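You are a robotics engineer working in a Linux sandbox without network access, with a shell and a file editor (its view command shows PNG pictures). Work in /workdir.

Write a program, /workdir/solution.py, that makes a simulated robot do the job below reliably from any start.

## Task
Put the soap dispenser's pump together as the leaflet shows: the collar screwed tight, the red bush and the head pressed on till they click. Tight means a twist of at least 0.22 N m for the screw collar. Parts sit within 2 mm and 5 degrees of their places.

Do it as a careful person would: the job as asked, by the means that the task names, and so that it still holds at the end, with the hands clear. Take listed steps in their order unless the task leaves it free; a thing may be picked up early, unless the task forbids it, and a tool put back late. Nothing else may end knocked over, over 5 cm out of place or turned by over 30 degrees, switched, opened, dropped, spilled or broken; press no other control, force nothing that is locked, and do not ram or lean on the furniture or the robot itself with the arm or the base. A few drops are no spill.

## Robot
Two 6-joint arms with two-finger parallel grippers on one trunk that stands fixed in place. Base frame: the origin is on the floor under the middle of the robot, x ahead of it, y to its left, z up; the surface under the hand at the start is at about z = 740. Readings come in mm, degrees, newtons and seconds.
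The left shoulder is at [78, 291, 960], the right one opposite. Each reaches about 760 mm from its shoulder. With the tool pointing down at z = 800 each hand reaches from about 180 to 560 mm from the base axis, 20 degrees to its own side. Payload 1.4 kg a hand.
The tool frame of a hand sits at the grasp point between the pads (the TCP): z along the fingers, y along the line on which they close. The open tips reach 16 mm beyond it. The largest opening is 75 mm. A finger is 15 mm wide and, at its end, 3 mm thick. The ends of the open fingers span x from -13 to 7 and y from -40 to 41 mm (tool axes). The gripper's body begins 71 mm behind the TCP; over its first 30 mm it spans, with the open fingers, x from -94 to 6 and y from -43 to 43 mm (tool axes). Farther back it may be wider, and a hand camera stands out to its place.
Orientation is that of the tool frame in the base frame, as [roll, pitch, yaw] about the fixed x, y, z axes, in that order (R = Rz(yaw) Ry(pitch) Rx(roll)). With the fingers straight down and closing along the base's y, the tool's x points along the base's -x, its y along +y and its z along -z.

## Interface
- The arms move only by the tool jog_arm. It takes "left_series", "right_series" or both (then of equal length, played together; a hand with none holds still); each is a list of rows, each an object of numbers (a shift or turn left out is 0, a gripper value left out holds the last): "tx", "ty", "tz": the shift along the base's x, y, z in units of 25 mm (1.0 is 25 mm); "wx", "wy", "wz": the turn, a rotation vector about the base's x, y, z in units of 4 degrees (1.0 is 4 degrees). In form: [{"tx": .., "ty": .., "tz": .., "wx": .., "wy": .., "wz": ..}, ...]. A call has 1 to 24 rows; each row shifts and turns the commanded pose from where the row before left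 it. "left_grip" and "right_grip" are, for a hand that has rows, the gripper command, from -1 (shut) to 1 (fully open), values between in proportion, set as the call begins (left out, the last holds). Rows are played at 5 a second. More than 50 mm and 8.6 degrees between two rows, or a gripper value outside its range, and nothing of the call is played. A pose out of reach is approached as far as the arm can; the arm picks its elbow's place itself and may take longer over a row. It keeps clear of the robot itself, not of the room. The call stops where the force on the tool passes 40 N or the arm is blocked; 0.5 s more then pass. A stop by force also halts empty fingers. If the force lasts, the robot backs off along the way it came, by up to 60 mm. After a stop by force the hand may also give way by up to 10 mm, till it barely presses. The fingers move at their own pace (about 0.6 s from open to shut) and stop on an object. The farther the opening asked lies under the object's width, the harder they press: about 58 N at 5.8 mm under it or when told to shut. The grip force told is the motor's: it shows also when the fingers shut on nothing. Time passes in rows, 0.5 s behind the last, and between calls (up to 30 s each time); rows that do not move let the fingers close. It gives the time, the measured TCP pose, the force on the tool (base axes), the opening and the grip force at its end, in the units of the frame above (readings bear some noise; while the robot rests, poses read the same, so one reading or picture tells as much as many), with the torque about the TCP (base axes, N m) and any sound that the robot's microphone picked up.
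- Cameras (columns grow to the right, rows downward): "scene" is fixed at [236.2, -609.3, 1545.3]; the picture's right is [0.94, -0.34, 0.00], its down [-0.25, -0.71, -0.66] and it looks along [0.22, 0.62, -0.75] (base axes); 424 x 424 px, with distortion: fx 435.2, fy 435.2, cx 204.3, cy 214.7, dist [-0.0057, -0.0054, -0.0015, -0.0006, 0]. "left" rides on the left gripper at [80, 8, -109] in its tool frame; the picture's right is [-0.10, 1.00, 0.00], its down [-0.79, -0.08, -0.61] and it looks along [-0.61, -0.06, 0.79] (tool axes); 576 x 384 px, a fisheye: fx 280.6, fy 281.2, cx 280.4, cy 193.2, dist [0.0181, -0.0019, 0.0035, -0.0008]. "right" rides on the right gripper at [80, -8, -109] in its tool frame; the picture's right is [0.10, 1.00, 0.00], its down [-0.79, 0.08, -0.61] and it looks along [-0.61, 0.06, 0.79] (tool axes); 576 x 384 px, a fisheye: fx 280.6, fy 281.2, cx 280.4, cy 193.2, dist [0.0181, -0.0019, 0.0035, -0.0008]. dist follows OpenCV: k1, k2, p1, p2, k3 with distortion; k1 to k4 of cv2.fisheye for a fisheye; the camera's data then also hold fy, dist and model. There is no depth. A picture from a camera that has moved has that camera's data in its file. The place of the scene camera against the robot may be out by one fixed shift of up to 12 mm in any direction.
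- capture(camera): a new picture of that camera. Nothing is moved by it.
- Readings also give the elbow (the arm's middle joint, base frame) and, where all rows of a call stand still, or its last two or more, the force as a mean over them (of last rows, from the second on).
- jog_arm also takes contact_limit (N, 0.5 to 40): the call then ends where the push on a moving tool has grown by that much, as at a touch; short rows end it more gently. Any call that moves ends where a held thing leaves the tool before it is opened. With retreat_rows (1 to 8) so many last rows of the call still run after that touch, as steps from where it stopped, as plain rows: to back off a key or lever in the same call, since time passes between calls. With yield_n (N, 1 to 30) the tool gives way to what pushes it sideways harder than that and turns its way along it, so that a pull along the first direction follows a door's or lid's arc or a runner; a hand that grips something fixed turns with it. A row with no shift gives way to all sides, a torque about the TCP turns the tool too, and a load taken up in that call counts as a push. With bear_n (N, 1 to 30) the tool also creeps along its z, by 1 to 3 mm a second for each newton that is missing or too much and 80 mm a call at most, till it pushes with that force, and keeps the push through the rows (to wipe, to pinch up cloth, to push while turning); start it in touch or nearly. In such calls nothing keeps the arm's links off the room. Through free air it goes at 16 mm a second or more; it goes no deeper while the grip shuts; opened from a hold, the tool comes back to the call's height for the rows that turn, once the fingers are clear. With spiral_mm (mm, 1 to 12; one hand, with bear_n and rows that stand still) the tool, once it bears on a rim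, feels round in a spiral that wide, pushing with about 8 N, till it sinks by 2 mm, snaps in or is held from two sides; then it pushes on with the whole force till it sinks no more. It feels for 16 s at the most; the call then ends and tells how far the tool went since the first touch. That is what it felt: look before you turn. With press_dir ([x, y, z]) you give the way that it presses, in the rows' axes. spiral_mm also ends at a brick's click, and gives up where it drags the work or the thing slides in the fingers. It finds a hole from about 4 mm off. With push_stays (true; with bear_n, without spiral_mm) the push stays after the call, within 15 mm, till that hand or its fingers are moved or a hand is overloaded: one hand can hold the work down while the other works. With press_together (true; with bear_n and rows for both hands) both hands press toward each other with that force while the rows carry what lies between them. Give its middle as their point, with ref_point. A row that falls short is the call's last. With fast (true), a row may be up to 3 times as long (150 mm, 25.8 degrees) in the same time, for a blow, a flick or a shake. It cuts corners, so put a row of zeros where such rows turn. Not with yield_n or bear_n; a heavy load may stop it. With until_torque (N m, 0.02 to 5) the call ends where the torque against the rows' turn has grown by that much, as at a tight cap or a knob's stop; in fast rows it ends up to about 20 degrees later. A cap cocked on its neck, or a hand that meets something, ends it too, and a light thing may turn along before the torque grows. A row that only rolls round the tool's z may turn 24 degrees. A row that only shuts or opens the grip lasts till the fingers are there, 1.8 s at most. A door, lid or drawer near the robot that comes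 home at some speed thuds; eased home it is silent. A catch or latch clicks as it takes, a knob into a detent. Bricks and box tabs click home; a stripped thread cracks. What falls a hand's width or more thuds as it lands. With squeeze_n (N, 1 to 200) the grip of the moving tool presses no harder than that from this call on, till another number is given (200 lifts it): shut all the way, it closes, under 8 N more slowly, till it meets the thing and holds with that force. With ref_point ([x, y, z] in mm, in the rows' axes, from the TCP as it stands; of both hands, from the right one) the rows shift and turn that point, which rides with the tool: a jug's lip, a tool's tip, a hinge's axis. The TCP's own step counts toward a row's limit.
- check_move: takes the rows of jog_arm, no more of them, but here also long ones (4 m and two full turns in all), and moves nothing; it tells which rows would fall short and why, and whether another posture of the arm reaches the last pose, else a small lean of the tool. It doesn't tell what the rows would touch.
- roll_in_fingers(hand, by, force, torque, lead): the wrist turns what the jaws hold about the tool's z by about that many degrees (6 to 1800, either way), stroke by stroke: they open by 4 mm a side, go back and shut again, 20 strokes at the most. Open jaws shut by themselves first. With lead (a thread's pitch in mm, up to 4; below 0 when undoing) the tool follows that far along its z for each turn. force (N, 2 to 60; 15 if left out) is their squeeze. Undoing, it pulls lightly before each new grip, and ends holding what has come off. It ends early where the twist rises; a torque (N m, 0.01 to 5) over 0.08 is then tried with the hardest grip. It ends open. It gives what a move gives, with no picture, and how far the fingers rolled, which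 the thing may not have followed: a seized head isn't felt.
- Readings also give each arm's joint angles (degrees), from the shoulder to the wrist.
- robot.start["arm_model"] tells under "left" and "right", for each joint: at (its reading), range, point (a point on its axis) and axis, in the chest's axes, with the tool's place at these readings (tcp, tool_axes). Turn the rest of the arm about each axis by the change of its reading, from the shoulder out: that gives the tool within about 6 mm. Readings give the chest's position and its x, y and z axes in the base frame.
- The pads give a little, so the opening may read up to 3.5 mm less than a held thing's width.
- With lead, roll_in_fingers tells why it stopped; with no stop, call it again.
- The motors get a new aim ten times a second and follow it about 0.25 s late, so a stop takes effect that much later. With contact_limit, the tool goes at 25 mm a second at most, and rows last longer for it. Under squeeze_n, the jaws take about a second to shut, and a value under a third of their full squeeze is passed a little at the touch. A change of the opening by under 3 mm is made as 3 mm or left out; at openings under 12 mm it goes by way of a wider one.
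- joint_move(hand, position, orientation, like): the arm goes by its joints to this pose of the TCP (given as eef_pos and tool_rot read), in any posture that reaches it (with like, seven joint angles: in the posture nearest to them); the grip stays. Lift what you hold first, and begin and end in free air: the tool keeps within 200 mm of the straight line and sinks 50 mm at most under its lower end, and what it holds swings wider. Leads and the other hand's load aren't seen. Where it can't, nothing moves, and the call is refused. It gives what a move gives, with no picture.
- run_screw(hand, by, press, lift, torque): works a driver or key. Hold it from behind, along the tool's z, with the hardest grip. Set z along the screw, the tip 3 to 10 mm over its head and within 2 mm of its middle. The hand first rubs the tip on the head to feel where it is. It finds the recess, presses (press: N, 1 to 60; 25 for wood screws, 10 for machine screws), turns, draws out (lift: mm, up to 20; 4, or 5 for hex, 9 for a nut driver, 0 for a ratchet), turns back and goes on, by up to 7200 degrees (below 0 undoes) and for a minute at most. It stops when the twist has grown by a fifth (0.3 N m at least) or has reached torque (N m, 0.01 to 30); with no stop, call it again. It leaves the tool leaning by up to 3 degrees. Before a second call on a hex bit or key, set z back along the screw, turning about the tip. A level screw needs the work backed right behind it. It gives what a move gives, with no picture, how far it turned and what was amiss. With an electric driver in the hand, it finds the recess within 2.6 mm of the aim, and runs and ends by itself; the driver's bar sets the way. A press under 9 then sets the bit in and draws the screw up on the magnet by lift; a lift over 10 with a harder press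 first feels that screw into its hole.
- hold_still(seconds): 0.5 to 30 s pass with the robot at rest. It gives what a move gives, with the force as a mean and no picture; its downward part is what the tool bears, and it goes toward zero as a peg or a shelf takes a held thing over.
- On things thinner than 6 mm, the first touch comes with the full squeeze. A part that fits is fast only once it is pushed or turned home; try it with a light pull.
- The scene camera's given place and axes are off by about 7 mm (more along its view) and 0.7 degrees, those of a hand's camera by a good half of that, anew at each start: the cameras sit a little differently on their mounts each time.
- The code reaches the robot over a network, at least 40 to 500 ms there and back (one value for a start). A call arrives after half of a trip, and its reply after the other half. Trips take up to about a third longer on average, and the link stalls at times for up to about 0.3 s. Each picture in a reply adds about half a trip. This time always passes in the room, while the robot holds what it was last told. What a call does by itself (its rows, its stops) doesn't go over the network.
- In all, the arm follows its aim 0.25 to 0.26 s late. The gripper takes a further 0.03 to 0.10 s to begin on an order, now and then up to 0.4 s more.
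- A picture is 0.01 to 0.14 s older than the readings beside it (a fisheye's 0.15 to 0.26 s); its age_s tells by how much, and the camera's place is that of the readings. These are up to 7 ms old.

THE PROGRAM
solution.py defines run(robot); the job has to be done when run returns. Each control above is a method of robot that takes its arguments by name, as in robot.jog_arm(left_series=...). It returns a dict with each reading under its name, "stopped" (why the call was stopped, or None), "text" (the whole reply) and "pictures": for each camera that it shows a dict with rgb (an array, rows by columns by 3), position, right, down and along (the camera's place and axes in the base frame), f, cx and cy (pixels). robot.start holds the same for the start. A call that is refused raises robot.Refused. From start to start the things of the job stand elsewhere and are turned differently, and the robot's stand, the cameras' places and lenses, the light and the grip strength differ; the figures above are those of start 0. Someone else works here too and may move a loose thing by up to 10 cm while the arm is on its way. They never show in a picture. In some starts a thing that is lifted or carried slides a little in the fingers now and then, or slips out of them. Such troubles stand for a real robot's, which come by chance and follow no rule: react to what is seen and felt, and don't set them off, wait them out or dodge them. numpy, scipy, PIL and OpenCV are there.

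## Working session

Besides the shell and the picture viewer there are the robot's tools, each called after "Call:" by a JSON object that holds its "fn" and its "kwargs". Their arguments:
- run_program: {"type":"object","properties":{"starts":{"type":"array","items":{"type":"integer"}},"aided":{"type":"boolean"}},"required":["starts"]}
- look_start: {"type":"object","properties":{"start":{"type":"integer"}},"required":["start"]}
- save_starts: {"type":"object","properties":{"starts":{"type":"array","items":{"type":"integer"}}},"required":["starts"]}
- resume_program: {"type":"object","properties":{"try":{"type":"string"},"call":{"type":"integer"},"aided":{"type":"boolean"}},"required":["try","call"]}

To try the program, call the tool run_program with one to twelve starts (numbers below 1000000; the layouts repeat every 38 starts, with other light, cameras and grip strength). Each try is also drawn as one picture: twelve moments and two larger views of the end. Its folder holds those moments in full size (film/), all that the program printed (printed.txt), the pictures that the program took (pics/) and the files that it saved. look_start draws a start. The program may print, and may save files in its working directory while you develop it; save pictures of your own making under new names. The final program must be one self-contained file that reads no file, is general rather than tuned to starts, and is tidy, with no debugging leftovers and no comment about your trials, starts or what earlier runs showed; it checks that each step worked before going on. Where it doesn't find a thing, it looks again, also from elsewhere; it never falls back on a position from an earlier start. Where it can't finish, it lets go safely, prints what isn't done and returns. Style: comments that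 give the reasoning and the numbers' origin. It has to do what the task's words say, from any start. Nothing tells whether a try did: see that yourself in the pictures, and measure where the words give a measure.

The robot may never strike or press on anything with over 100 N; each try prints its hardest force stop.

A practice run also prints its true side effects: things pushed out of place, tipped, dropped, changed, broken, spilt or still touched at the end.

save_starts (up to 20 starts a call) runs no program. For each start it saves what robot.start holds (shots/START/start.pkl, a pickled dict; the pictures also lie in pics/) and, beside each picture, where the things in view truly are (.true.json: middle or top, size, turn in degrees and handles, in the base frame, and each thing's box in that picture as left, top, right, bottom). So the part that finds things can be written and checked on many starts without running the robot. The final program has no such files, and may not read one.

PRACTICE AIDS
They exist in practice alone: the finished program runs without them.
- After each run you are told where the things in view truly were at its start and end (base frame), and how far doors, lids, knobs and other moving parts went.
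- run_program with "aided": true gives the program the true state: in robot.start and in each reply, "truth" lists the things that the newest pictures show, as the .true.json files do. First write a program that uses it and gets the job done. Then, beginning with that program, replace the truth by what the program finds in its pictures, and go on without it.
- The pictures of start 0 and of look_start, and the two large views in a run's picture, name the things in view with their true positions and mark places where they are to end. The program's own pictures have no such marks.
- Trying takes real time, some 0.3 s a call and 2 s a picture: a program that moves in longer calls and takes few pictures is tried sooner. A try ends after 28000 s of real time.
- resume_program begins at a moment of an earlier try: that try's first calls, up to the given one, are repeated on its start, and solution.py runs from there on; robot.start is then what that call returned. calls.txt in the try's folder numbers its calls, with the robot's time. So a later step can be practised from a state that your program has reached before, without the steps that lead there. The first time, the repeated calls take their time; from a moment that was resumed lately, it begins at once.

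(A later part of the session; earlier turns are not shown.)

```bash
cd /workdir && cat src/i_find.py
```

```text
# ======================================================================================
# Finding things.  Pictures from several places are laid over each other as a map seen from
# above: what really is at the map's height adds up, and the leaflet's drawings, the arms'
# shadows and the background do not.
# ======================================================================================

CELL = 3.0
MAP = np.stack(np.meshgrid(np.arange(170, 800, CELL), np.arange(-660, 660, CELL), indexing='ij'), -1)
BOARDS = ('long', 'short')
# Where the left hand takes its pictures of the table (x, y, z, heading, pitch); the right mirrors it.
SURVEY = [(300, 300, 1040, 0, 12), (250, 390, 1000, 30, 0), (400, 430, 1000, -50, 20),
          (410, 280, 1030, 0, 15), (420, 130, 1020, -25, 15), (300, 120, 1020, -15, 3)]
HOLDERS = {'tube': (128, 0, 0), 'piston': (64, 0, 0)}


def camera_of(view):
    arm = view.arm
    return arm.frames(view.q)[6] @ arm.belief.values[arm.side + ' mount']


def bodies_in(view, skip):
    """The hands and the known things, as (solids, pose) in the camera's frame."""
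    belief, back = view.arm.belief, inverse(camera_of(view))
    own, other = view.hands
    return [(own, inverse(belief.values[view.arm.side + ' mount']))] + [
        (solids, back @ T) for solids, T in [other, *standing(belief, skip)]]


def uncovered(view, bodies):
    """A mask of the pixels that show none of the bodies.  Of a board's top only the rim counts."""
    mask = np.ones(view.light.shape, np.uint8)
    for solids, T in bodies:
        for solid in solids:
            points = carry(T, solid.edges[0][::3])
            points = points[unit(points)[:, 2] > 0.2]
            pixels = view.pixel(points).astype(np.int32)
            if solid.colour == 'wood' and isinstance(solid, Block):
                mask[tuple(pixels[view.shows(pixels)].T[::-1])] = 0
            elif len(points):
                cv2.fillConvexPoly(mask, cv2.convexHull(pixels), 0)
    return cv2.erode(mask, disc(7))


def ground(belief, spots, skip=()):
    """The height of the table, or of a board, at each (x, y)."""
    points = np.insert(spots, 2, TABLE + 6, -1)
    on = [SHAPES[name][0].distance(carry(inverse(belief.at(name)), points)) < 0
          for name in BOARDS if name in belief.values and name not in skip]
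    return TABLE + 12 * np.any(on, 0) + 0 * points[..., 2]


def chart(views, colour, height, skip=()):
    """How much each cell of the map, at a height above the ground, looks like a colour."""
    cells = np.dstack([MAP, ground(views[0].arm.belief, MAP) + height])
    total, weights = 0, 1e-6
    for view in views:
        points = carry(inverse(camera_of(view)), cells)
        pixels = view.pixel(points)
        free = view.shows(pixels) * sample(uncovered(view, bodies_in(view, skip)), pixels)
        if colour == 'steel':
            like = sample(view.wires().likeness(colour), pixels)
        else:
            like = sample(view.likeness(colour), pixels)
        if colour in ('white', 'grey'):
            # These differ from the table only by being lighter or darker than what is round them.
            light = sample(np.log(view.soft.mean(2) + 10), pixels) * (1 if colour == 'white' else -1)
            like = like * ramp(cv2.morphologyEx(light, cv2.MORPH_TOPHAT, disc(13)), 0.03, 0.25)
        weight = free * (400 / norm(points)) ** 2
        total, weights = total + weight * like, weights + weight
    return (total / (weights + 0.3)).astype(np.float32)


def find_slab(picture, length, width):
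    """The pose on the table in which a rectangle stands out best from a map, and its contrast."""
    coarse = cv2.blur(picture, (2, 2))[::2, ::2]
    offsets = np.stack(np.meshgrid(*[np.arange(-41, 42) * 2 * CELL] * 2, indexing='ij'), -1)
    best = (-np.inf,)
    for yaw in range(0, 180, 3):
        R = turn(yaw * EZ)
        beyond = (np.abs(offsets @ R[:2, :2]) - (length / 2, width / 2)).max(-1)
        inside, border = beyond < 0, (beyond >= 0) & (beyond < 24)
        score = cv2.filter2D(coarse, -1, inside / inside.sum() - border / border.sum(), borderType=cv2.BORDER_REPLICATE)
        if score.max() > best[0]:
            best = score.max(), pose(np.r_[MAP[::2, ::2].reshape(-1, 2)[score.argmax()], TABLE], R)
    return best[::-1]


def rough_fit(view, name):
    """A fit of a board with a long reach: each point of its outline is drawn to the best step from
    wood to no wood within 30 pixels.  Teaches the belief, and returns (points that were
    already within 5 pixels, points in sight)."""
    belief = view.arm.belief
    belief.move(view.arm.side, view.q)
    seen, bodies = belief.where(name).seen_from(belief.camera(view.arm.side)), bodies_in(view, BOARDS)
    outline = Outline(view, SHAPES[name][:1], seen.T, bodies, 4.0, on_rim)
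    if outline.count < 20:
        return 0, 0
    pixels, normals, J = outline.project(seen.T)
    t = np.arange(-36, 37)
    line = pixels[:, None] + normals[:, None] * t[:, None]
    wood = outline.likeness(line)
    bare = (1 - wood) * view.shows(line) * sample(uncovered(view, bodies), line)
    step = (cv2.blur(wood, (7, 1))[:, 3:-9] * cv2.blur(bare, (7, 1))[:, 9:-3]) * (1 - np.abs(t[6:-6]) / 100)
    misses, found = t[6:-6][step.argmax(1)], step.max(1) > 0.35
    slack = spread(5, 5, 5, 1.5, 1.5, 1.5)
    prior, left = np.linalg.inv(belief.doubt(seen) + slack), 0 * misses
    for scale in (16, 8, 4, 4):
        weighed = J.T * found / (1 + (left / scale) ** 2) ** 2 / 6 ** 2
        left = misses - J @ np.linalg.solve(weighed @ J + prior, weighed @ misses)
    belief.learn(seen, *discounted(weighed @ J, weighed @ misses, slack))
    return np.sum(found & (np.abs(misses) < 5)), outline.count


def find_boards(arms, views):
    """Finds the two boards, and learns the arms' errors from how the pictures show them."""
    belief, now = arms[0].belief, [arm.q for arm in arms]
    wood, slabs = chart(views, 'wood', 12), []
    for _ in BOARDS:
        T, contrast = find_slab(wood, 290, 88)
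        if contrast < 0.2:
            raise Trouble('the drying boards are not to be found')
        wood *= SHAPES['long'][0].distance(carry(inverse(T), np.insert(MAP, 2, TABLE + 6, -1))) > 15
        slabs.append(T)

    # Which board is which shows in its length.  The first fits start far off, so each round
    # hands on its poses, but not its trust in them.
    blank, outcomes = copy.deepcopy((belief.values, belief.cov)), []
    for order in (slabs, slabs[::-1]):
        belief.values = copy.deepcopy(blank[0])
        for _ in range(4):
            belief.cov = blank[1].copy()
            for name, T in zip(BOARDS, order):
                belief.put(name, belief.values.get(name, T), spread(25, 25, 0.1, 0.1, 0.1, 3))
            share = np.divide(*np.sum([rough_fit(view, name) for view in views for name in BOARDS], 0))
        log('rough', share)
        outcomes.append((share, belief.values, belief.cov))
    _, belief.values, belief.cov = max(outcomes, key=lambda outcome: outcome[0])

    def support(name, T):
        belief.put(name, T, 0)
        share = refine(nearest(views, T.T[:3, 3], 5), name, T.T, spread(2, 2, 2, 0.5, 0.5, 0.5))[1]
        log('support', name, share)
        return share

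    def calibrate(mm):
        slack = spread(*[mm] * 3, *[mm / 4] * 3)
        for view in views:
            belief.move(view.arm.side, view.q)
            for name in BOARDS:
                seen, fit = fit_thing(view.arm, view, name, slack)
                if fit.count > 60 and fit.share > 0.7 and fit.surprise < 4:
                    belief.learn(seen, *discounted(fit.info, fit.pull, slack))

    # Which way round each lies shows in its pegs.
    for name in BOARDS:
        half = pose(R=turn(180 * EZ))
        if support(name, belief.own(name)) > support(name, belief.own(name) @ half):
            belief.put(name, belief.own(name) @ half, 0)
    calibrate(2)
    calibrate(0.5)
    for arm, q in zip(arms, now):
        belief.move(arm.side, q)


def nearest(views, point, count):
    """The views that show a point from the least distance."""
    rated = []
    for view in views:
        local = carry(inverse(camera_of(view)), [point])
        if view.shows(view.pixel(local), 15)[0] and not hidden(local, np.zeros(3), bodies_in(view, SHAPES))[0]:
            rated.append((norm(local[0]), view))
    return [view for _, view in sorted(rated, key=lambda pair: pair[0])[:count]]


def lowest(name, T):
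    """The lowest point of a thing, in its own frame."""
    points = np.vstack([solid.edges[0] for solid in SHAPES[name]])
    return points[np.argmin(points @ T[2, :3])]


def floors_near(belief, name, *spots):
    """The heights that a thing near the spots may rest on: it may overhang a board's edge."""
    return np.unique(ground(belief, np.vstack([spot + square([-12, 0, 12]) for spot in spots]), [name]))


def resting(belief, name, T):
    """As a measurement (information, pull): a thing's lowest point is on the table or a board."""
    point = lowest(name, T)
    low, middle = carry(T, [point, SHAPES[name][0].middle])
    H = np.r_[T[2, :3], np.radians(np.cross(point, T[2, :3]))] / 0.5
    return np.outer(H, H), H * min(floors_near(belief, name, low[:2], middle[:2]) - low[2], key=abs) / 0.5


def refine(views, name, T, doubt):
    """Fits a resting thing's pose to several views together.  Each camera's place counts as known
    to a millimetre or so.  Returns the pose, the share of its outline that is found, and how
    closely the outline lies on edges of its colour."""
    slack, prior, guess = spread(1, 1, 1, 0.3, 0.3, 0.3), np.linalg.inv(doubt), T
    scenes = [(view, inverse(camera_of(view)), bodies_in(view, [name])) for view in views]
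    for stage in range(4):
        fits = [Fit(view, SHAPES[name], back @ T, doubt + slack, bodies) for view, back, bodies in scenes]
        terms = [discounted(fit.info, fit.pull, slack) for fit in fits if fit.share > 0.45]
        if not terms:
            return T, 0, 0
        info, pull = map(sum, zip(*terms, *[resting(views[0].arm.belief, name, T)] * (stage > 0)))
        doubt = np.linalg.inv(info + prior)
        T = nudge(T, doubt @ (pull - prior @ gap(guess, T)))
    count = sum(fit.count for fit in fits) + 10
    return T, *np.sum([(fit.share * fit.count, fit.closeness() * fit.count) for fit in fits if fit.count], 0) / count


def best_fit(refined):
    return max(refined, key=lambda entry: entry[1] + 2 * entry[2])[:2]


def find_leaflet(views):
    """Its print is full of thin lines, like the spring.  The map shows them behind its lower edge,
    but the bottle's label does too, so only the outline tells where the leaflet ends."""
    T = find_slab(chart(views, 'steel', 0), 420, 60)[0]
    T = T @ pose(R=turn((90 if T[0, 1] > 0 else -90) * EZ)) @ pose(-30 * EX)
    near = nearest(views, T[:3, 3], 6)
    return best_fit(refine(near, 'leaflet', T @ pose(aside * EY), spread(5, 15, 0.1, 0.1, 0.1, 2))
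                    for aside in range(-160, 161, 40))[0]


def attitudes(name):
    """The ways in which a part may lie, as one list of rotations for each tilt.  They are some 30
    degrees apart; long parts cannot lean, but need finer steps round the vertical."""
    if name in ('ring', 'bush', 'collar', 'head'):
        leans = [(tilt, max(1, round(12 * np.sin(np.radians(tilt))))) for tilt in range(0, 181, 30)]
    else:
        leans = [(0, 1)] + [(87, 24)] * (name != 'ball') + [(180, 1)] * (name == 'barrel')
    return [[turn(360 * k / count * EZ) @ turn(tilt * EY) @ turn(spin * EZ) for k in range(count)
             for spin in range(0, 360, 360 if name != 'head' else 24 if count > 1 else 12)] for tilt, count in leans]


def middle_of(name):
    return (max(solid.high for solid in SHAPES[name] if isinstance(solid, Round)) / 2) * EZ


def spots_of(views, name, skip):
    """Where the map shows a part's colour, at the height of its middle as it stands or lies; and
    where it was before, or else its holder on the long board."""
    belief, solid, peaks = views[0].arm.belief, SHAPES[name][name == 'bottle'], []
    for height in (solid.middle[2], solid.radius)[:1 + (solid.middle[2] > 15)]:
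        picture = cv2.GaussianBlur(chart(views, solid.colour, height, skip), (0, 0), 0.7 * solid.radius / CELL)
        tops = picture == cv2.dilate(picture, disc(11))
        peaks += zip(picture[tops], MAP[tops])
    spots = ([carry(belief.at(name), middle_of(name))[:2]] if name in belief.values else
             [carry(belief.at('long'), HOLDERS[name])[:2]] if name in HOLDERS else [])
    for strength, spot in sorted(peaks, key=lambda peak: -peak[0])[:4]:
        if strength > 0.5 * max(peak[0] for peak in peaks) and all(norm(spot - other) > 12 for other in spots):
            spots.append(spot)
    return spots


def likeliest(views, name, turns, spot):
    """Of the rotations, resting on the table or a board near a spot, the pose whose outline fits
    the views best.  Each view in turn weeds out two thirds."""
    solids, middle, floors = SHAPES[name], middle_of(name), floors_near(views[0].arm.belief, name, spot)
    reach = 8 + middle[2] / 3
    shifts = np.array([(x, y, z) for x, y in square(np.linspace(-reach, reach, 13)) for z in floors - floors[-1]])
    poses = [pose(np.r_[spot, 0] - R @ middle, R) for R in turns]
    rated = [[shifted(T, (floors[-1] - carry(T, lowest(name, T))[2]) * EZ), 0 * shifts[:, 0], 10] for T in poses]
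    for view in views:
        back, bodies = inverse(camera_of(view)), bodies_in(view, [name])
        for entry in rated:
            T, centre = back @ entry[0], carry(entry[0], middle)
            outline = Outline(view.wires() if name == 'spring' else view, solids, T, bodies, 4.0, on_rim)
            if outline.count > 3:
                moves = view.pixel(carry(back, centre + shifts)) - view.pixel(carry(back, centre))
                entry[1] += outline.count * outline.match(*outline.project(T)[:2], moves, 2.0)
                entry[2] += outline.count
        rated = sorted(rated, key=lambda entry: -entry[1].max() / entry[2])[:max(4, len(rated) // 3)]
    T, score, count = rated[0]
    return score.max() / count, shifted(T, shifts[score.argmax()])


def recognise(views, name):
    """The pose in which a part fits the views best, and the share of its outline found there."""
    middle, colour = adjoint(pose(middle_of(name))), SHAPES[name][0].colour
    # The map masks other things only where they could be taken for this one.
    skip = [other for other in SEATS if colour in HUES and SHAPES[other][0].colour != colour]
    rated, found = [], [(np.eye(4), 0, 0)]
    for spot in spots_of(views, name, [name, *skip, *BOARDS * (name != 'spring')]):
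        near = nearest(views, np.r_[spot, TABLE + 25], 3)
        if near:
            rated += [(*likeliest(near, name, turns, spot), near) for turns in attitudes(name)]
    for score, T, near in rated:
        if score > 0.7 * max(entry[0] for entry in rated):
            lean = 1 if abs(T[2, 2]) > 0.99 else 12
            found.append(refine(near, name, T, middle @ spread(2.5, 2.5, 2.5, lean, lean, 12) @ middle.T))
            log('      try', name, T[:3, 3], '%.2f' % score, angle(T[:3, 2], EZ).round(), '->', angle(found[-1][0][:3, 2], EZ).round(), '%.2f' % found[-1][1], '%.2f' % found[-1][2])
    return best_fit(found)


def lay(belief, name, T):
    """Takes in that a part rests at about this pose.  What stands nearly upright stands quite so,
    but for the tube, which hangs by its cup, and the piston: these have play in their holders."""
    flat, middle = abs(T[2, 2]) > np.cos(np.radians(6)), adjoint(pose(middle_of(name)))
    belief.put(name, T, middle @ spread(2, 2, 2, *[2 if flat else 5] * 2, 4) @ middle.T)
    if flat and name not in HOLDERS:
        level(belief, name)
    if not (flat and name == 'tube'):
        belief.learn(belief.where(name), *resting(belief, name, belief.at(name)))


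def level(belief, name):
    known = belief.where(name)
    R = known.T[:3, :3]
    H = np.c_[np.zeros((2, 3)), R[:2]] / 0.1
    belief.learn(known, H.T @ H, H.T @ turn_vector(swing(R[:, 2], np.sign(R[2, 2]) * EZ))[:2] / 0.1)


def survey(arms, aside=0):
    """Pictures of the whole table, from places that are above anything on it.  `aside` turns them all."""
    views = []
    for arm, mirror in zip(arms, (1, -1)):
        travel(arm.other, HOME[arm.other.side])
        for x, y, z, heading, pitch in SURVEY:
            T = pose(np.subtract((x, mirror * y, z), SHOULDERS[arm.side]), hand_turn(mirror * (heading + aside), pitch))
            travel(arm, joints_for(T), opening=None if arm.load else OPEN)
            views.append(arm.photo())
            if not arm.load:
                learn_mount(arm, views[-1])
            look(arm, landmarks(arm.belief), views[-1])
    return views


def search(views):
    """Looks for all parts that are missing.  The spring comes last, as any edge resembles it."""
    belief = views[0].arm.belief
    for name in ('bottle', 'barrel', 'collar', 'head', 'ring', 'bush', 'ball', 'tube', 'piston', 'spring'):
        if name not in belief.values:
            T, share = recognise(views, name)
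            log('   search', name, '%.2f' % share, T[:3, 3], angle(T[:3, 2], EZ).round())
            if share > 0.6:
                lay(belief, name, T)
            for view in views:
                view.maps.clear()


def close_looks(arms, name, aside):
    """Two near pictures of a thing, from about `aside` degrees to the left and right."""
    belief, views = arms[0].belief, []
    middle = carry(belief.at(name), middle_of(name))
    reach = SHAPES[name][0].radius * 0.7
    points = middle + [(0, 0, 0), *np.c_[square([-reach, reach]), [0] * 4], (0, 0, SHAPES[name][0].extent / 2)]
    if name in HOLDERS and belief.at(name)[2, 2] > 0.9:
        points = points + 32 * EZ * (points[:, 2:] == middle[2])
    # A thing that leans on a board has some of these points inside the board.
    points[:, 2] = np.maximum(points[:, 2], ground(belief, points[:, :2]) + 3)
    distances = np.array((140, 170, 200, 240)) + (80 if name == 'bottle' else 0)
    able = sorted((arm for arm in arms if not arm.load), key=lambda arm: norm(middle - SHOULDERS[arm.side]))
    for bodies, arm, way in itertools.product((standing(belief, [name]), ()), able, (1, -1)):
        own = bearing(arm, middle)
        headings = own + way * np.arange(10, 111, 20)
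        q = vantage(arm, points, headings, own + way * aside, distances, (30, 40, 50, 65), bodies)
        if q is not None:
            make_way(arm, q[None])
            travel(arm, q, opening=OPEN)
            views.append(arm.photo())
            look(arm, landmarks(belief, name), views[-1])
            if len(views) == 2:
                break
    return views


def locate(arms, name):
    """Makes sure where a thing is on the table, and how it lies."""
    belief = arms[0].belief
    for aside, good in ((35, 0.76), (60, 0.72), (20, 0.68), (45, 0.64), (75, 0.6)):
        if name not in belief.values:
            search(survey(arms, (aside - 35) / 3))
        if name in belief.values:
            before, views = carry(belief.at(name), middle_of(name)), close_looks(arms, name, aside)
            T, share = recognise(views, name) if views else (None, 0)
            log('   locate', name, len(views), '%.2f' % share)
            if share < 0.55:
                belief.forget(name)
                continue
            lay(belief, name, T)
            if share > good and norm(carry(T, middle_of(name)) - before) < 25:
                look(views[-1].arm, [name], views[-1])
                return
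    raise Trouble('the %s is not to be found' % name)
```

```bash
cd /workdir && cat src/j_hands.py; cat rep.py; cat dev_run.py
```

```text
# ======================================================================================
# Taking a thing up, passing it from hand to hand, and setting it down.
# ======================================================================================

# How a thing is held to be put in: the height on it that the fingertips come down to, its width
# there, and the squeeze in N.  The rubber ring would go oval, so it is taken by its wall.
HOLDS = {'bottle': (127, 32, 40), 'ring': (6.3, 7, 12), 'barrel': (65, 31.5, 12),
         'tube': (64.5, 16, 12), 'ball': (2, 12, 8), 'spring': (22, 17, 12),
         'piston': (52, 9, 20), 'bush': (7.5, 21, 30), 'collar': (8, 41, 20), 'head': (13, 32, 30)}
WALL = 12.5         # from the ring's axis to the middle of the fingers
ACROSS = (3, 33)    # height and width for taking the ring from outside, which only serves to shift it
# What lies on its side or upside down is first taken from its foot, so that the top stays free for
# the other hand: the heights that the fingertips may come up to, and the width there.
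SPARES = {'bottle': [(75, 60)], 'ring': [(5.2, 25.8)], 'barrel': [(45, 21.6), (20, 21.6)], 'tube': [(45, 6)],
          'spring': [(17, 17)], 'piston': [(36, 9)], 'bush': [(10, 21), (5, 16)], 'collar': [(10, 41)],
          'head': [(10, 16)], 'ball': []}
HOVER = 35.0
PITCHES = np.arange(-63, 64, 3)     # of a hand that sets a thing down
STEEPEST = 56       # the most that the fingers may lean from a part's axis while it is put in

Grip = collections.namedtuple('Grip', 'cost arm T width opening')


class Hemmed(Trouble):
    def __init__(self, name):
        super().__init__('no hand can get at the ' + name)
        self.name = name


def hand_on(floor, heading, pitch, aside=0):
    """The tool's pose, in a part's frame, with the lowest corner of the fingertips at `floor`.
    The corner is set off from the part's axis so that the axis crosses the pads."""
    R = hand_turn(heading, pitch)
    corner, sign = ((7, 0, 15.1), -1) if pitch >= 0 else ((-6, 0, 15.1), 1)
    off = sign * np.interp(abs(pitch), (0, 45, 90), (6, 0, -4))
    return pose(turn(heading * EZ) @ (off, aside, floor) - R @ corner, R)


def by_wall(name, width):
    return name == 'ring' and width < 10


def grips_on(name, floor, width, pitches, heading):
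    """Tool poses all round a part, and a cost for how far each one's pitch is from the handiest."""
    options = np.array([(heading + h, pitch, aside) for h in range(0, 360, 15) for pitch in pitches
                        for aside in ((WALL, -WALL) if by_wall(name, width) else (0,))])
    return np.array([hand_on(floor, *option) for option in options]), np.abs(np.abs(options[:, 1] - 5) - 10) / 15


def backed(T, distance):
    """Tool poses drawn back along the fingers."""
    return T @ pose(-distance * EZ)


def hand_balls(side, opening, T):
    balls = arm_balls(side, opening)[6]
    return np.einsum('nij,mj->nmi', T[:, :3, :3], balls[:, :3]) + T[:, None, :3, 3], balls[:, 3]


def openings_for(name, grips, width):
    """Openings to come in with, widest first, each with the grips in which the fingers then pass the
    part's own flanges and spout, and close on nothing else."""
    def passes(opening, back):
        return ball_clearance(*hand_balls('left', opening, backed(grips, back)), [(SHAPES[name], np.eye(4))]) > 0.2

    closes = by_wall(name, width) or passes(width + 3, 0)
    return [(width + play, closes & np.all([passes(width + play, back) for back in (0, 6, 14)], 0))
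            for play in (14, 8, 4.5)]


def strain(q):
    """A cost that grows as the wrist leaves its middle and the joints near their ends."""
    margin = np.minimum(q - RANGES[:, 0], RANGES[:, 1] - q).min(-1)
    return np.nan_to_num(np.abs(q[..., 4]) / 20 + np.abs(q[..., 5]) / 60 + np.maximum(12 - margin, 0) / 3, nan=np.inf)


def rise_for(name):
    """How far a thing must rise to come free: the tube's stem is 60 mm deep in its holder."""
    return {'tube': 72, 'bottle': 45}.get(name, HOVER)


def delivery(arm, name, grips):
    """The strain of holding a part over the bottle in each of the grips, turned as suits the arm best.
    The bottle's top is so high that a hand with its fingers straight down may not get there."""
    if name == 'bottle':
        return np.zeros(len(grips))
    tools = np.array([pose(arm.belief.at('bottle')[:3, 3], turn(h * EZ)) for h in range(0, 360, 15)])[:, None] @ grips
    heights = SEATS[name].free, SEATS[name].above + 5
    return np.max([strain(arm.motors_for(shifted(tools, up * EZ))) for up in heights], 0).min(0)


def rate_grips(arms, name, grips, costs, width, deliver=False, clear=0.3):
    """Those of the grips with which a hand can get at a thing and lift it, `clear` mm from all else.
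    The best comes first."""
    T, rated = arms[0].belief.at(name), []
    openings = openings_for(name, grips, width)
    for arm in arms:
        stages = [backed(T @ grips, back) for back in (0, 6, 18, HOVER)]
        stages += [shifted(T @ grips, up * EZ) for up in (15, rise_for(name))]
        q = np.array([arm.motors_for(stage) for stage in stages])
        cost = costs + strain(q).max(0) + norm(T[:2, 3] - SHOULDERS[arm.side][:2]) / 200
        cost += 0.5 * delivery(arm, name, grips) if deliver else 0
        # The camera should see the thing on the way in, and a grip that has just failed is shunned.
        eyes = (stages[1] @ MOUNTS[arm.side])[:, :3, 3]
        cost += 3 * hidden(eyes, carry(T, middle_of(name)), standing(arm.belief, [name]))
        for span, facing in arm.missed:
            cost += 2 * (span == width) + 5 * (angle(stages[0][:, :3, 0], facing) < 30)
        for k, (opening, passes) in enumerate(openings):
            some = np.flatnonzero(passes & np.isfinite(cost))
            room = np.array([clearance(arm, stage[some], opening, [name], mind_other=False) for stage in q])
            tight = np.maximum(6 - room[1:].min(0), 0) + 2 * np.maximum(1.5 - room[0], 0)
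            rated += [Grip(cost[i] + 1.5 * k + more + 10 * (least < 0), arm, grips[i], width, opening)
                      for i, more, least in zip(some, tight, room.min(0)) if least > clear]
    return sorted(rated, key=lambda grip: grip.cost)


def uphill(arms, name):
    """The heading, in a thing's own frame, of its upper side: the fingers come from there if it lies."""
    return np.degrees(np.arctan2(*arms[0].belief.at(name)[2, 1::-1]))


def grips_from_foot(arms, name, top, width, clear=0.3):
    """Rated grips that come from the thing's foot, with the fingertips up to the height `top`."""
    grips, _ = grips_on(name, -top, width, range(-90, 91, 5 if name == 'ring' else 10), -uphill(arms, name))
    return rate_grips(arms, name, pose(R=turn(180 * EX)) @ grips, np.zeros(len(grips)), width, clear=clear)


def tilts_by_pitch(axis):
    """How far a thing, with its axis given in the tool's frame, leans at each of the PITCHES."""
    return angle(np.array([hand_turn(0, pitch) @ axis for pitch in PITCHES]), EZ)


def makeshifts(arms, name):
    """Grips from all sides that only serve to shift a thing.  The fingers may brush its neighbours
    by 2 mm, which the wrist yields to with half a newton."""
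    floor, width = ACROSS if name == 'ring' else HOLDS[name][:2]
    grips, costs = grips_on(name, floor, width, range(-90, 91, 10), uphill(arms, name))
    rated = rate_grips(arms, name, grips, costs, width, clear=-2)
    for top in (floor + 8, floor + 13):
        rated += grips_from_foot(arms, name, top, width, -2)
    if name == 'head':
        # Its spout may lie across the way.  From the spout's end to its back it is 57 mm long.
        grips = np.array([hand_on(12, 90 * way, pitch, -12.6 * way) for way in (1, -1)
                          for pitch in range(-35, STEEPEST, 3)])
        rated += rate_grips(arms, name, grips, np.zeros(len(grips)), 57, clear=-2)
    return rated


def choose_grip(arms, name):
    """A grip in which the thing can be put in; or else one from which the other hand can take it;
    or else one in which it can be set down in a better place, and as upright as may be."""
    floor, width, _ = HOLDS[name]
    grips, costs = grips_on(name, floor, width, range(-35, STEEPEST, 10), uphill(arms, name))
    direct = rate_grips(arms, name, grips, costs, width, deliver=True)
    if direct and direct[0].cost < 15:
        return direct[0]
    spares = [grip for top, span in SPARES[name] for grip in grips_from_foot(arms, name, top, span)]
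    rated, tried = [(grip.cost, grip) for grip in direct[:1]], []
    for grip in sorted(spares, key=lambda grip: grip.cost):
        if len(tried) == 25 or len(rated) >= 8:
            break
        if all(angle(grip.T[:3, 2], T[:3, 2]) > 8 or arm is not grip.arm for arm, T in tried):
            tried.append((grip.arm, grip.T))
            rated += [(grip.cost + 5 + taken.cost, grip) for taken, _ in meetings(grip.arm, name, grip.T, grip.width)]
    if not rated:
        others = makeshifts(arms, name) + spares
        rated = [(grip.cost + tilts_by_pitch(grip.T[2, :3]).min() / 4, grip) for grip in others]
    if not rated:
        raise Hemmed(name)
    return min(rated, key=lambda pair: pair[0])[1]


def clasp(name, grip):
    """The shut fingers leave a thing as it was, but for bringing it to their middle.  The ring's
    wall is pinched where it is soft, and the ring tips by up to 13 degrees."""
    arm, belief, soft = grip.arm, grip.arm.belief, by_wall(name, grip.width)
    held = inverse(arm.tool) @ belief.at(name)
    belief.attach(name, arm.side, finger_noise(held, *((1, 2, 1.5, 8, 4, 5) if soft else (0.3, 4, 0.3, 5, 1.5, 5))))
    arm.load, arm.width, arm.last_seen = name, grip.width, None
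    arm.missed, arm.other.missed = [], []
    if not soft:
        middle = belief.own(name) @ pose(carry(inverse(held), 11 * EZ) * EZ)
        across, off = middle.T[1, :3], middle.T[1, 3] - inverse(grip.T)[1, 3]
        H = np.array([np.r_[across, 0, 0, 0] / 0.15, np.r_[0, 0, 0, np.cross(EZ, across)] / 1.0])
        belief.learn(middle, H.T @ H, -H.T @ (off / 0.15, np.degrees(across[2]) / 1.0))


def grasp(name, grip):
    """Comes in along the fingers, looking on the way, and shuts them on the thing."""
    arm, belief = grip.arm, grip.arm.belief
    log('grasp', name, arm.side, 'cost %.1f' % grip.cost, 'opening', grip.opening, 'pitch %.0f' % angle(-grip.T[:3, 2], EZ))
    planned = belief.at(name)
    arm.missed.append((grip.width, (planned @ grip.T)[:3, 0]))
    ready_fingers(arm, grip.opening)
    travel(arm, arm.motors_for(backed(planned @ grip.T, HOVER)))
    for back in (14, 0):
        found = look(arm, [name] + landmarks(belief, name))[name]
        if found is False or norm(gap(planned, belief.at(name))[:3]) > 12:
            raise Trouble('the %s is not where it was' % name)
        arm.line(backed(belief.at(name) @ grip.T, back))
    look(arm, [name])
    arm.settle(belief.at(name) @ grip.T, 13 * EZ, across=1.0, along=0.7, tilt=2.5, axis=belief.at(name)[:3, 2])
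    log('   at grip', gap(arm.tool, belief.at(name) @ grip.T))
    arm.fingers(0, HOLDS[name][2])
    log('   shut', arm.opening, arm.reply[arm.side + '_grasp_force'])
    # The pads give, so the opening reads up to 3.5 mm less than the width; the ring gives far more.
    if not (-20 if name == 'ring' and not by_wall(name, grip.width) else -4) < arm.opening - grip.width < 2.5:
        arm.fingers(grip.opening)
        raise Trouble('the fingers did not close on the ' + name)
    clasp(name, grip)


def sees_load(arm):
    return look(arm, [arm.load])[arm.load]


def take_hold(arms, name):
    """Shuts a hand on a thing.  Returns its arm."""
    grip = choose_grip(arms, name)
    arm = grip.arm
    make_way(arm, arm.motors_for(np.array([backed(arm.belief.at(name) @ grip.T, back) for back in (0, HOVER)])))
    grasp(name, grip)
    return arm


def pick(arms, name):
    arm = take_hold(arms, name)
    arm.line(shifted(arm.tool, rise_for(name) * EZ))
    return arm


def fingertips(arm):
    """The height on the load that the fingers come down to."""
    corners = [(x, y * (arm.opening / 2 + 1), 15.1) for x in (7, -6) for y in (1, -1)]
    return carry(inverse(arm.belief.values[arm.load]), corners)[:, 2].min()


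def held_well(arm):
    """Whether the load can be put in as it is held."""
    floor, width, _ = HOLDS[arm.load]
    lean = angle(-arm.belief.values[arm.load][:3, 2], EZ)
    log('   in hand', arm.load, 'lean %.0f tips %.1f opening %.1f' % (lean, fingertips(arm), arm.opening), arm.belief.values[arm.load][:3, 3])
    fits = lean < STEEPEST + 6 and fingertips(arm) > max(floor - 5, 3.2) and arm.opening < width + 3
    reaches = np.isfinite(delivery(arm, arm.load, inverse(arm.belief.values[arm.load])[None])[0])
    return (fits or arm.load == 'ball') and reaches


def meetings(giver, name, given, width):
    """Ways for the other hand to take a part that the giver holds with its tool at `given` in the
    part's frame: a list of (the taker's Grip, the giver's posture), empty if there is none."""
    taker, (floor, taken_width, _) = giver.other, HOLDS[name]
    # The ring would twist in either pinch as the other one shuts.
    if name == 'ring':
        return []
    grips, costs = grips_on(name, floor, taken_width, (0, 15, 30), np.degrees(np.arctan2(*given[1::-1, 1])))
    costs += 0.5 * delivery(taker, name, grips)

    def hand_gaps(own, other):
        centres, radii = hand_balls(taker.side, own[0], backed(grips, own[1]))
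        theirs, sizes = hand_balls(giver.side, other[0], backed(given[None], other[1]))
        return ((cdist(centres.reshape(-1, 3), theirs[0]) - sizes).min(1).reshape(len(grips), -1) - radii).min(1)

    # How the two hands clear each other depends on the grips alone: as the taker comes in and
    # shuts, and as the giver opens and leaves.
    shut = np.min([hand_gaps((taken_width, 0), other) for other in ((width, 0), (width + 7, 0), (width + 7, 15))], 0)
    options = []
    for k, (opening, passes) in enumerate(openings_for(name, grips, taken_width)):
        gaps = np.min([shut] + [hand_gaps((opening, back), (width, 0)) for back in (0, 12, HOVER)], 0)
        options += [Grip(costs[i] + k + 2 * max(5 - gaps[i], 0), taker, grips[i], taken_width, opening)
                    for i in np.flatnonzero(passes & (gaps > 1) & np.isfinite(costs))]
    options = sorted(options, key=lambda grip: grip.cost)[:16]
    if not options:
        return []

    # Where they meet is drawn by lot from the space in front of the robot, low places preferred.
    lot = np.random.default_rng(0)
    parts = np.tile(np.eye(4), (12000, 1, 1))
    parts[:, :3, :3] = Rotation.random(len(parts), lot).as_matrix()
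    parts[:, :3, 3] = lot.uniform((300, -130, 850), (520, 130, 1020), (len(parts), 3))
    q = np.array([giver.motors_for(backed(parts @ given, back)) for back in (0, HOVER)])
    own = strain(q).max(0) + (parts[:, 2, 3] - 850) / 100
    some = np.argsort(own)[:min(800, np.isfinite(own).sum())]
    theirs = np.array([[taker.motors_for(backed(parts[some] @ grip.T, back)) for grip in options]
                       for back in (0, HOVER)])
    cost = own[some] + strain(theirs).max(0) + [[grip.cost] for grip in options]
    for k, i in zip(*np.unravel_index(np.argsort(cost, None)[:min(300, np.isfinite(cost).sum())], cost.shape)):
        grip, postures = options[k], q[:, some[i]]
        room = min(clearance(arm, stages, OPEN, [name], mind_other=False).min()
                   for arm, stages in ((giver, postures), (taker, theirs[:, k, i])))
        if room > 20 and apart(taker, theirs[:, k, i], grip.opening, postures[:1], width).min() > 1:
            return [(grip._replace(cost=cost[k, i]), postures[0])]
    return []


def hand_over(giver):
    """Passes the load to the other hand, which takes it the right way round.  Returns whether
    there was a way to."""
    name = giver.load
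    ways = meetings(giver, name, inverse(giver.belief.values[name]), giver.width)
    if not ways:
        return False
    grip, posture = ways[0]
    make_way(giver, posture[None])
    travel(giver, posture, 25)
    sees_load(giver)
    grasp(name, grip)
    giver.load = None
    giver.fingers(giver.width + 7)
    giver.line(backed(giver.tool, HOVER))
    travel(giver, HOME[giver.side])
    return True


def upright_at(arm, R, point):
    """The tool's pose nearest to the rotation R that holds the load upright with its foot at a point."""
    held = arm.belief.values[arm.load]
    R = swing(R @ held[:3, 2], EZ) @ R
    return pose(point - R @ held[:3, 3], R)


def choose_heading(arm, point, rise, skip=()):
    """The hand's best rotation for holding its load upright at a point and `rise` above it."""
    first = upright_at(arm, arm.tool[:3, :3], point)[:3, :3]
    tools = np.array([upright_at(arm, turn(h * EZ) @ first, point) for h in range(0, 360, 6)])
    q = np.array([arm.motors_for(shifted(tools, up * EZ)) for up in (0, rise)])
    room = np.min([clearance(arm, stage, skip=skip, mind_other=False) for stage in q], 0)
    cost = np.where(room > 3, strain(q).max(0) + np.maximum(12 - room, 0) / 3, np.inf)
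    if not np.isfinite(cost.min()):
        raise Trouble('the %s arm cannot bring the %s there' % (arm.side, arm.load))
    return tools[cost.argmin(), :3, :3]


def release(arm, frame, noise, rise=HOVER):
    arm.belief.attach(arm.load, frame, noise)
    play, arm.load = 7 if by_wall(arm.load, arm.width) else 9, None
    arm.relax()
    arm.fingers(arm.width + play)
    # Fingers that are stopped on their way open would lift what they press on.
    if arm.opening < arm.width + play - 3:
        arm.fingers(arm.opening - 0.5)
    arm.line(shifted(arm.tool, rise * EZ))


def landing(arm, R, spot):
    """The tool's lowest pose with the rotation R and the load over a spot; and how far the load has
    to drop from there, if the hand's body would touch the table first."""
    name = arm.load
    T = pose(R=R) @ arm.belief.values[name]
    centres, radii = hand_balls(arm.side, arm.width + 9, pose(R=R)[None])
    load, hand = carry(T, lowest(name, T))[2], (centres[..., 2] - 1.5 * radii).min()
    return pose(np.r_[spot - carry(T, middle_of(name))[:2], TABLE - min(load, hand)], R), max(load - hand, 0)


def choose_landing(arm, spot):
    """The hand's rotation for setting its load down: so that it stands, or else lies flat.  The
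    collar is so squat that it drops back onto its foot from 45 degrees, and the ring from 76."""
    name, axis = arm.load, arm.belief.values[arm.load][:3, 2]
    tilts, turns = tilts_by_pitch(axis), [hand_turn(0, pitch) for pitch in PITCHES]
    firsts = [landing(arm, swing(R @ axis, EZ) @ R if tilt < 8 else R, spot) for R, tilt in zip(turns, tilts)]
    falls = {'ring': tilts / 4 + 60 * (tilts > 76), 'collar': np.minimum(tilts / 4, 13 + np.abs(tilts - 90)),
             'ball': 0}.get(name, np.minimum(tilts, 13 + np.abs(tilts - 90)))
    for k in np.argsort(falls + np.array([drop for _, drop in firsts]) + np.abs(PITCHES - 15) / 20):
        first = shifted(firsts[k][0], -np.r_[spot, 0])
        tools = np.array([pose(np.r_[spot, 0], turn(h * EZ)) @ first for h in range(0, 360, 10)])
        q = np.array([arm.motors_for(shifted(tools, up * EZ)) for up in (0, HOVER)])
        room = np.min([clearance(arm, stage, arm.width + 9, mind_other=False) for stage in q], 0)
        cost = np.where(room > 0.5, strain(q).max(0) + np.maximum(8 - room, 0) / 3, np.inf)
        if np.isfinite(cost.min()):
            log('   landing', PITCHES[k], 'tilt %.0f drop %.0f' % (tilts[k], firsts[k][1]))
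            return tools[cost.argmin(), :3, :3]
    raise Trouble('the %s arm cannot set the %s down' % (arm.side, name))


def set_down(arm, spot):
    """Puts the load on the table and lets go."""
    belief, name = arm.belief, arm.load
    # The first picture over the spot may show that the load hangs otherwise than was thought.
    for _ in range(2):
        R = choose_landing(arm, spot)
        above = arm.motors_for(shifted(landing(arm, R, spot)[0], HOVER * EZ))
        make_way(arm, above[None])
        travel(arm, above, 25)
        look(arm, [name] + landmarks(belief))
    goal = landing(arm, R, spot)[0]
    arm.line(shifted(goal, 6 * EZ))
    arm.settle(shifted(goal, 4 * EZ), belief.values[name][:3, 3], across=5, along=2, tilt=1.2)
    arm.line(shifted(goal, -4 * EZ), 3, free=False)
    log('   down', belief.at(name)[:3, 3], 'tilt %.0f' % angle(belief.at(name)[:3, 2], EZ), arm.force)
    release(arm, 'room', spread(3, 3, 2, 2, 2, 2))
def rep(f,a,b):
    s=open('/workdir/'+f).read(); assert s.count(a)>=1,(f,a); open('/workdir/'+f,'w').write(s.replace(a,b))
def cut(f,a,b,new):
    "replace from marker a up to (not including) marker b (None: the end)"
    s=open('/workdir/'+f).read(); i=s.index(a); j=len(s) if b is None else s.index(b,i+1); open('/workdir/'+f,'w').write(s[:i]+new+s[j:])

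import traceback, base64, zlib
def checkpoint(arms,tag):
    b=arms[0].belief
    pickle.dump(dict(b=b.__dict__,tag=tag,calls=SPY[0].calls,pics=SPY[0].pics,truth=SPY[0].truth,
        arms=[{k:v for k,v in a.__dict__.items() if k not in('robot','belief','other','reply')} for a in arms]),open('ck_%s.pkl'%tag,'wb'))
    log('CHECKPOINT',tag,'call',SPY[0].calls,'real %.0f cpu %.0f'%(time.time()-SPY[0].t0,time.process_time()))
def restore(arms):
    robot=SPY[0]; b=arms[0].belief
    d=min([pickle.loads(zlib.decompress(base64.b64decode(c))) for c in CK],key=lambda d:sum(np.abs(d['b']['motors'][s]-b.motors[s]).sum() for s in SIDES))
    robot.calls,robot.pics=d['calls'],d['pics']; robot.truth={**d['truth'],**robot.truth}; b.__dict__.update(d['b'])
    for a,s in zip(arms,d['arms']): a.__dict__.update({'missed':[],**s})
    WAIT[0]=d['tag']
WAIT=[None]; STOP=[None]
_get_bearings,_persist,_run,_locate,_seated=get_bearings,persist,run,locate,seated
def get_bearings(arms):
    if CK: restore(arms)
    else: _get_bearings(arms); compare(arms[0].belief,list(SHAPES))
    return True
def persist(arms,step,*details):
    tag=details[0] if step is put_in else {screw:'screw',place_bottle:'bottle',get_bearings:None}[step]
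    if tag and sys._getframe(1).f_code.co_name=='run':
        if WAIT[0] not in (None,tag): return
        WAIT[0]=None; checkpoint(arms,tag)
        if tag==STOP[0]: raise SystemError('stop at '+tag)
    _persist(arms,step,*details)
def locate(arms,name):
    _locate(arms,name); compare(arms[0].belief,[name])
def seated(arms,name):
    r=_seated(arms,name); log('SEATED',name,r); compare(arms[0].belief,[name,'bottle']); return r
def run(robot):
    SPY[0]=Spy(robot)
    try: _run(SPY[0])
    except Exception: log(traceback.format_exc()); print('FAILED',traceback.format_exc()[-160:])
    log('time',time.time()-SPY[0].t0,'calls',SPY[0].calls,'cpu',time.process_time())

def attempt(step,*details):
    try: step(*details)
    except Trouble as trouble: log('   attempt',step.__name__,trouble)
```

```bash
cd /workdir && cp -r src tmp/src_bak12 && ls runs | tail -9; grep -n "CHECKPOINT" runs/065_start378/log.txt; awk '/CHECKPOINT head/{f=1} f' runs/065_start378/log.txt | cut -c1-190 | head -70
```

```text
064_start362
065_start363
065_start364
065_start365
065_start367
065_start375
065_start376
065_start377
065_start378
132:CHECKPOINT bottle call 28 real 211 cpu 52
186:CHECKPOINT ring call 56 real 273 cpu 66
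264:CHECKPOINT barrel call 100 real 340 cpu 77
336:CHECKPOINT tube call 144 real 407 cpu 92
438:CHECKPOINT ball call 208 real 495 cpu 103
516:CHECKPOINT spring call 246 real 544 cpu 113
594:CHECKPOINT piston call 292 real 596 cpu 121
666:CHECKPOINT bush call 331 real 652 cpu 130
977:CHECKPOINT collar call 513 real 957 cpu 167
1066:CHECKPOINT screw call 563 real 1057 cpu 176
1122:CHECKPOINT head call 641 real 1494 cpu 181
CHECKPOINT head call 641 real 1494 cpu 181
   look #224 left call 644
      fit long 0 share 0.00 surprise inf [0. 0. 0. 0. 0. 0.]
      fit short 10 share 1.00 surprise 0.7 [ 0.55 -0.46 -0.15 -0.05 -0.04 -0.04]
      fit bottle 11 share 0.00 surprise 0.0 [-0.16 -0.11 -0.02 -0.    0.    0.  ]
   look #225 left call 646
      fit long 194 share 0.85 surprise 2.1 [-0.09  0.23  1.01 -0.   -0.27 -0.19]
      fit short 316 share 0.83 surprise 1.5 [ 0.12 -0.63 -0.37 -0.22 -0.04  0.05]
      fit bottle 0 share 0.00 surprise inf [0. 0. 0. 0. 0. 0.]
      try head [603.64 213.7  740.  ] 0.33 0.0 -> 0.0 0.91 0.49
   locate head 2 0.91
   look #225 left call 646
      fit head 190 share 0.97 surprise 0.9 [ 0.82  0.07 -0.67 -0.08 -0.49 -0.22]
      head    belief [612.52 203.94 752.91] tilt 0.0 sd [1.13 0.79 0.44] truth [605.0, 207.0, 753.0] 0 [740.0, 765.0]
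grasp head left cost 3.7 opening 46 pitch 25
   look #226 left call 649
      fit head 163 share 0.97 surprise 0.9 [ 0.12  0.35 -0.36  0.07 -0.41  0.22]
      fit long 0 share 0.00 surprise inf [0. 0. 0. 0. 0. 0.]
      fit short 376 share 0.71 surprise 1.6 [ 0.29 -0.22 -0.04 -0.05 -0.16  0.04]
      fit short* 376 share 0.72 surprise 1.1 [ 0.31 -0.24 -0.05 -0.05 -0.16  0.03]
      fit short* 376 share 0.72 surprise 0.6 [ 0.32 -0.25 -0.04 -0.06 -0.17  0.03]
      fit bottle 0 share 0.00 surprise inf [0. 0. 0. 0. 0. 0.]
   look #227 left call 651
      fit head 176 share 0.96 surprise 1.1 [ 1.13  0.2  -0.71  0.2  -0.36 -0.08]
      fit long 0 share 0.00 surprise inf [0. 0. 0. 0. 0. 0.]
      fit short 329 share 0.62 surprise 1.7 [ 0.21  0.17 -0.27 -0.12 -0.04  0.04]
      fit short* 328 share 0.63 surprise 1.3 [ 0.24  0.21 -0.28 -0.12 -0.04  0.05]
      fit short* 328 share 0.63 surprise 0.9 [ 0.25  0.19 -0.28 -0.14 -0.05  0.05]
      fit bottle 0 share 0.00 surprise inf [0. 0. 0. 0. 0. 0.]
   look #228 left call 653
      fit head 187 share 0.97 surprise 1.0 [ 0.58  0.06 -0.22 -0.08 -0.31  0.12]
   at grip [-0.15  0.11 -0.3   0.17  0.63  1.75]
   shut 30.8 26.5
   look #229 left call 659
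      fit head 153 share 0.72 surprise 1.3 [ 1.27  0.78 -0.34  0.66 -0.28 -0.49]
      fit head* 152 share 0.74 surprise 1.0 [ 1.38  0.84 -0.4   0.66 -0.32 -0.61]
      fit head* 154 share 0.69 surprise 3.1 [ 7.52  4.38 -6.68 -0.48  2.15  6.45]
      swing head 146 0.74 False [ 1.76  1.18 -0.86  0.71 -0.08  0.01]
   in hand head lean 25 tips 12.6 opening 30.8 [10.16  0.05 27.7 ]
   look #230 right call 662
      fit bottle 37 share 1.07 surprise 0.7 [-0.4   0.82  0.33  0.15  0.    0.04]
      fit barrel 37 share 0.86 surprise 2.1 [ 1.56  1.94 -0.73  0.3  -0.02  0.08]
      fit collar 119 share 0.97 surprise 1.8 [-1.63  0.98  0.7   0.14  0.65 -2.68]
   look #231 left call 664
      still head 154 share 0.74 was 0.72 moved 0.47
   look #232 right call 665
      fit head 153 share 0.87 surprise 2.9 [-1.15  1.27  0.46 -1.82 -0.48  0.6 ]
   in hand head lean 26 tips 12.7 opening 30.8 [10.32 -0.01 27.64]
   look #233 left call 667
      still head 156 share 0.76 was 0.72 moved 0.34
      fit piston 63 share 0.16 surprise 4.9 [-0.77  1.63 -2.24 -1.    0.53 -4.99]
      fit piston* 61 share 0.21 surprise 4.0 [-1.02  0.38 -3.32 -1.48  0.56 -3.12]
      fit piston* 68 share 0.85 surprise 4.6 [2.47 0.42 1.31 1.89 6.02 0.87]
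   look #234 right call 668
      fit head 143 share 0.86 surprise 1.5 [-0.76  0.9   0.06  0.94  0.67  0.13]
      fit piston 55 share 0.83 surprise 4.0 [-0.35 -0.97  1.18  0.77 -0.74  6.1 ]
   look #235 left call 676
      still head 155 share 0.73 was 0.72 moved 0.24
      fit piston 59 share 0.07 surprise 2.5 [-0.23  0.23 -1.34 -0.55  0.34 -0.69]
      fit piston* 61 share 0.11 surprise 2.0 [-0.12 -0.15 -1.56 -0.98  0.17 -0.41]
      fit piston* 68 share 0.76 surprise 4.5 [ 2.92  1.14 -1.19  4.66  4.34  0.63]
   look #236 right call 677
      fit head 140 share 0.88 surprise 1.7 [-1.45  0.88  0.51  0.64  0.87  0.08]
      fit piston 54 share 0.89 surprise 3.1 [ 1.52 -0.5   0.6   0.08 -0.38  1.1 ]
   look #237 left call 683
      still head 154 share 0.77 was 0.72 moved 0.33
      fit piston 59 share 0.16 surprise 2.9 [-1.92  0.25 -0.99 -0.44  0.54 -0.44]
      fit piston* 61 share 0.09 surprise 3.5 [-1.64  0.21 -1.91 -1.39  1.01 -0.44]
      fit piston* 65 share 0.72 surprise 4.5 [ 1.28 -0.4  -2.1   3.4   5.65  0.52]
   look #238 right call 684
```

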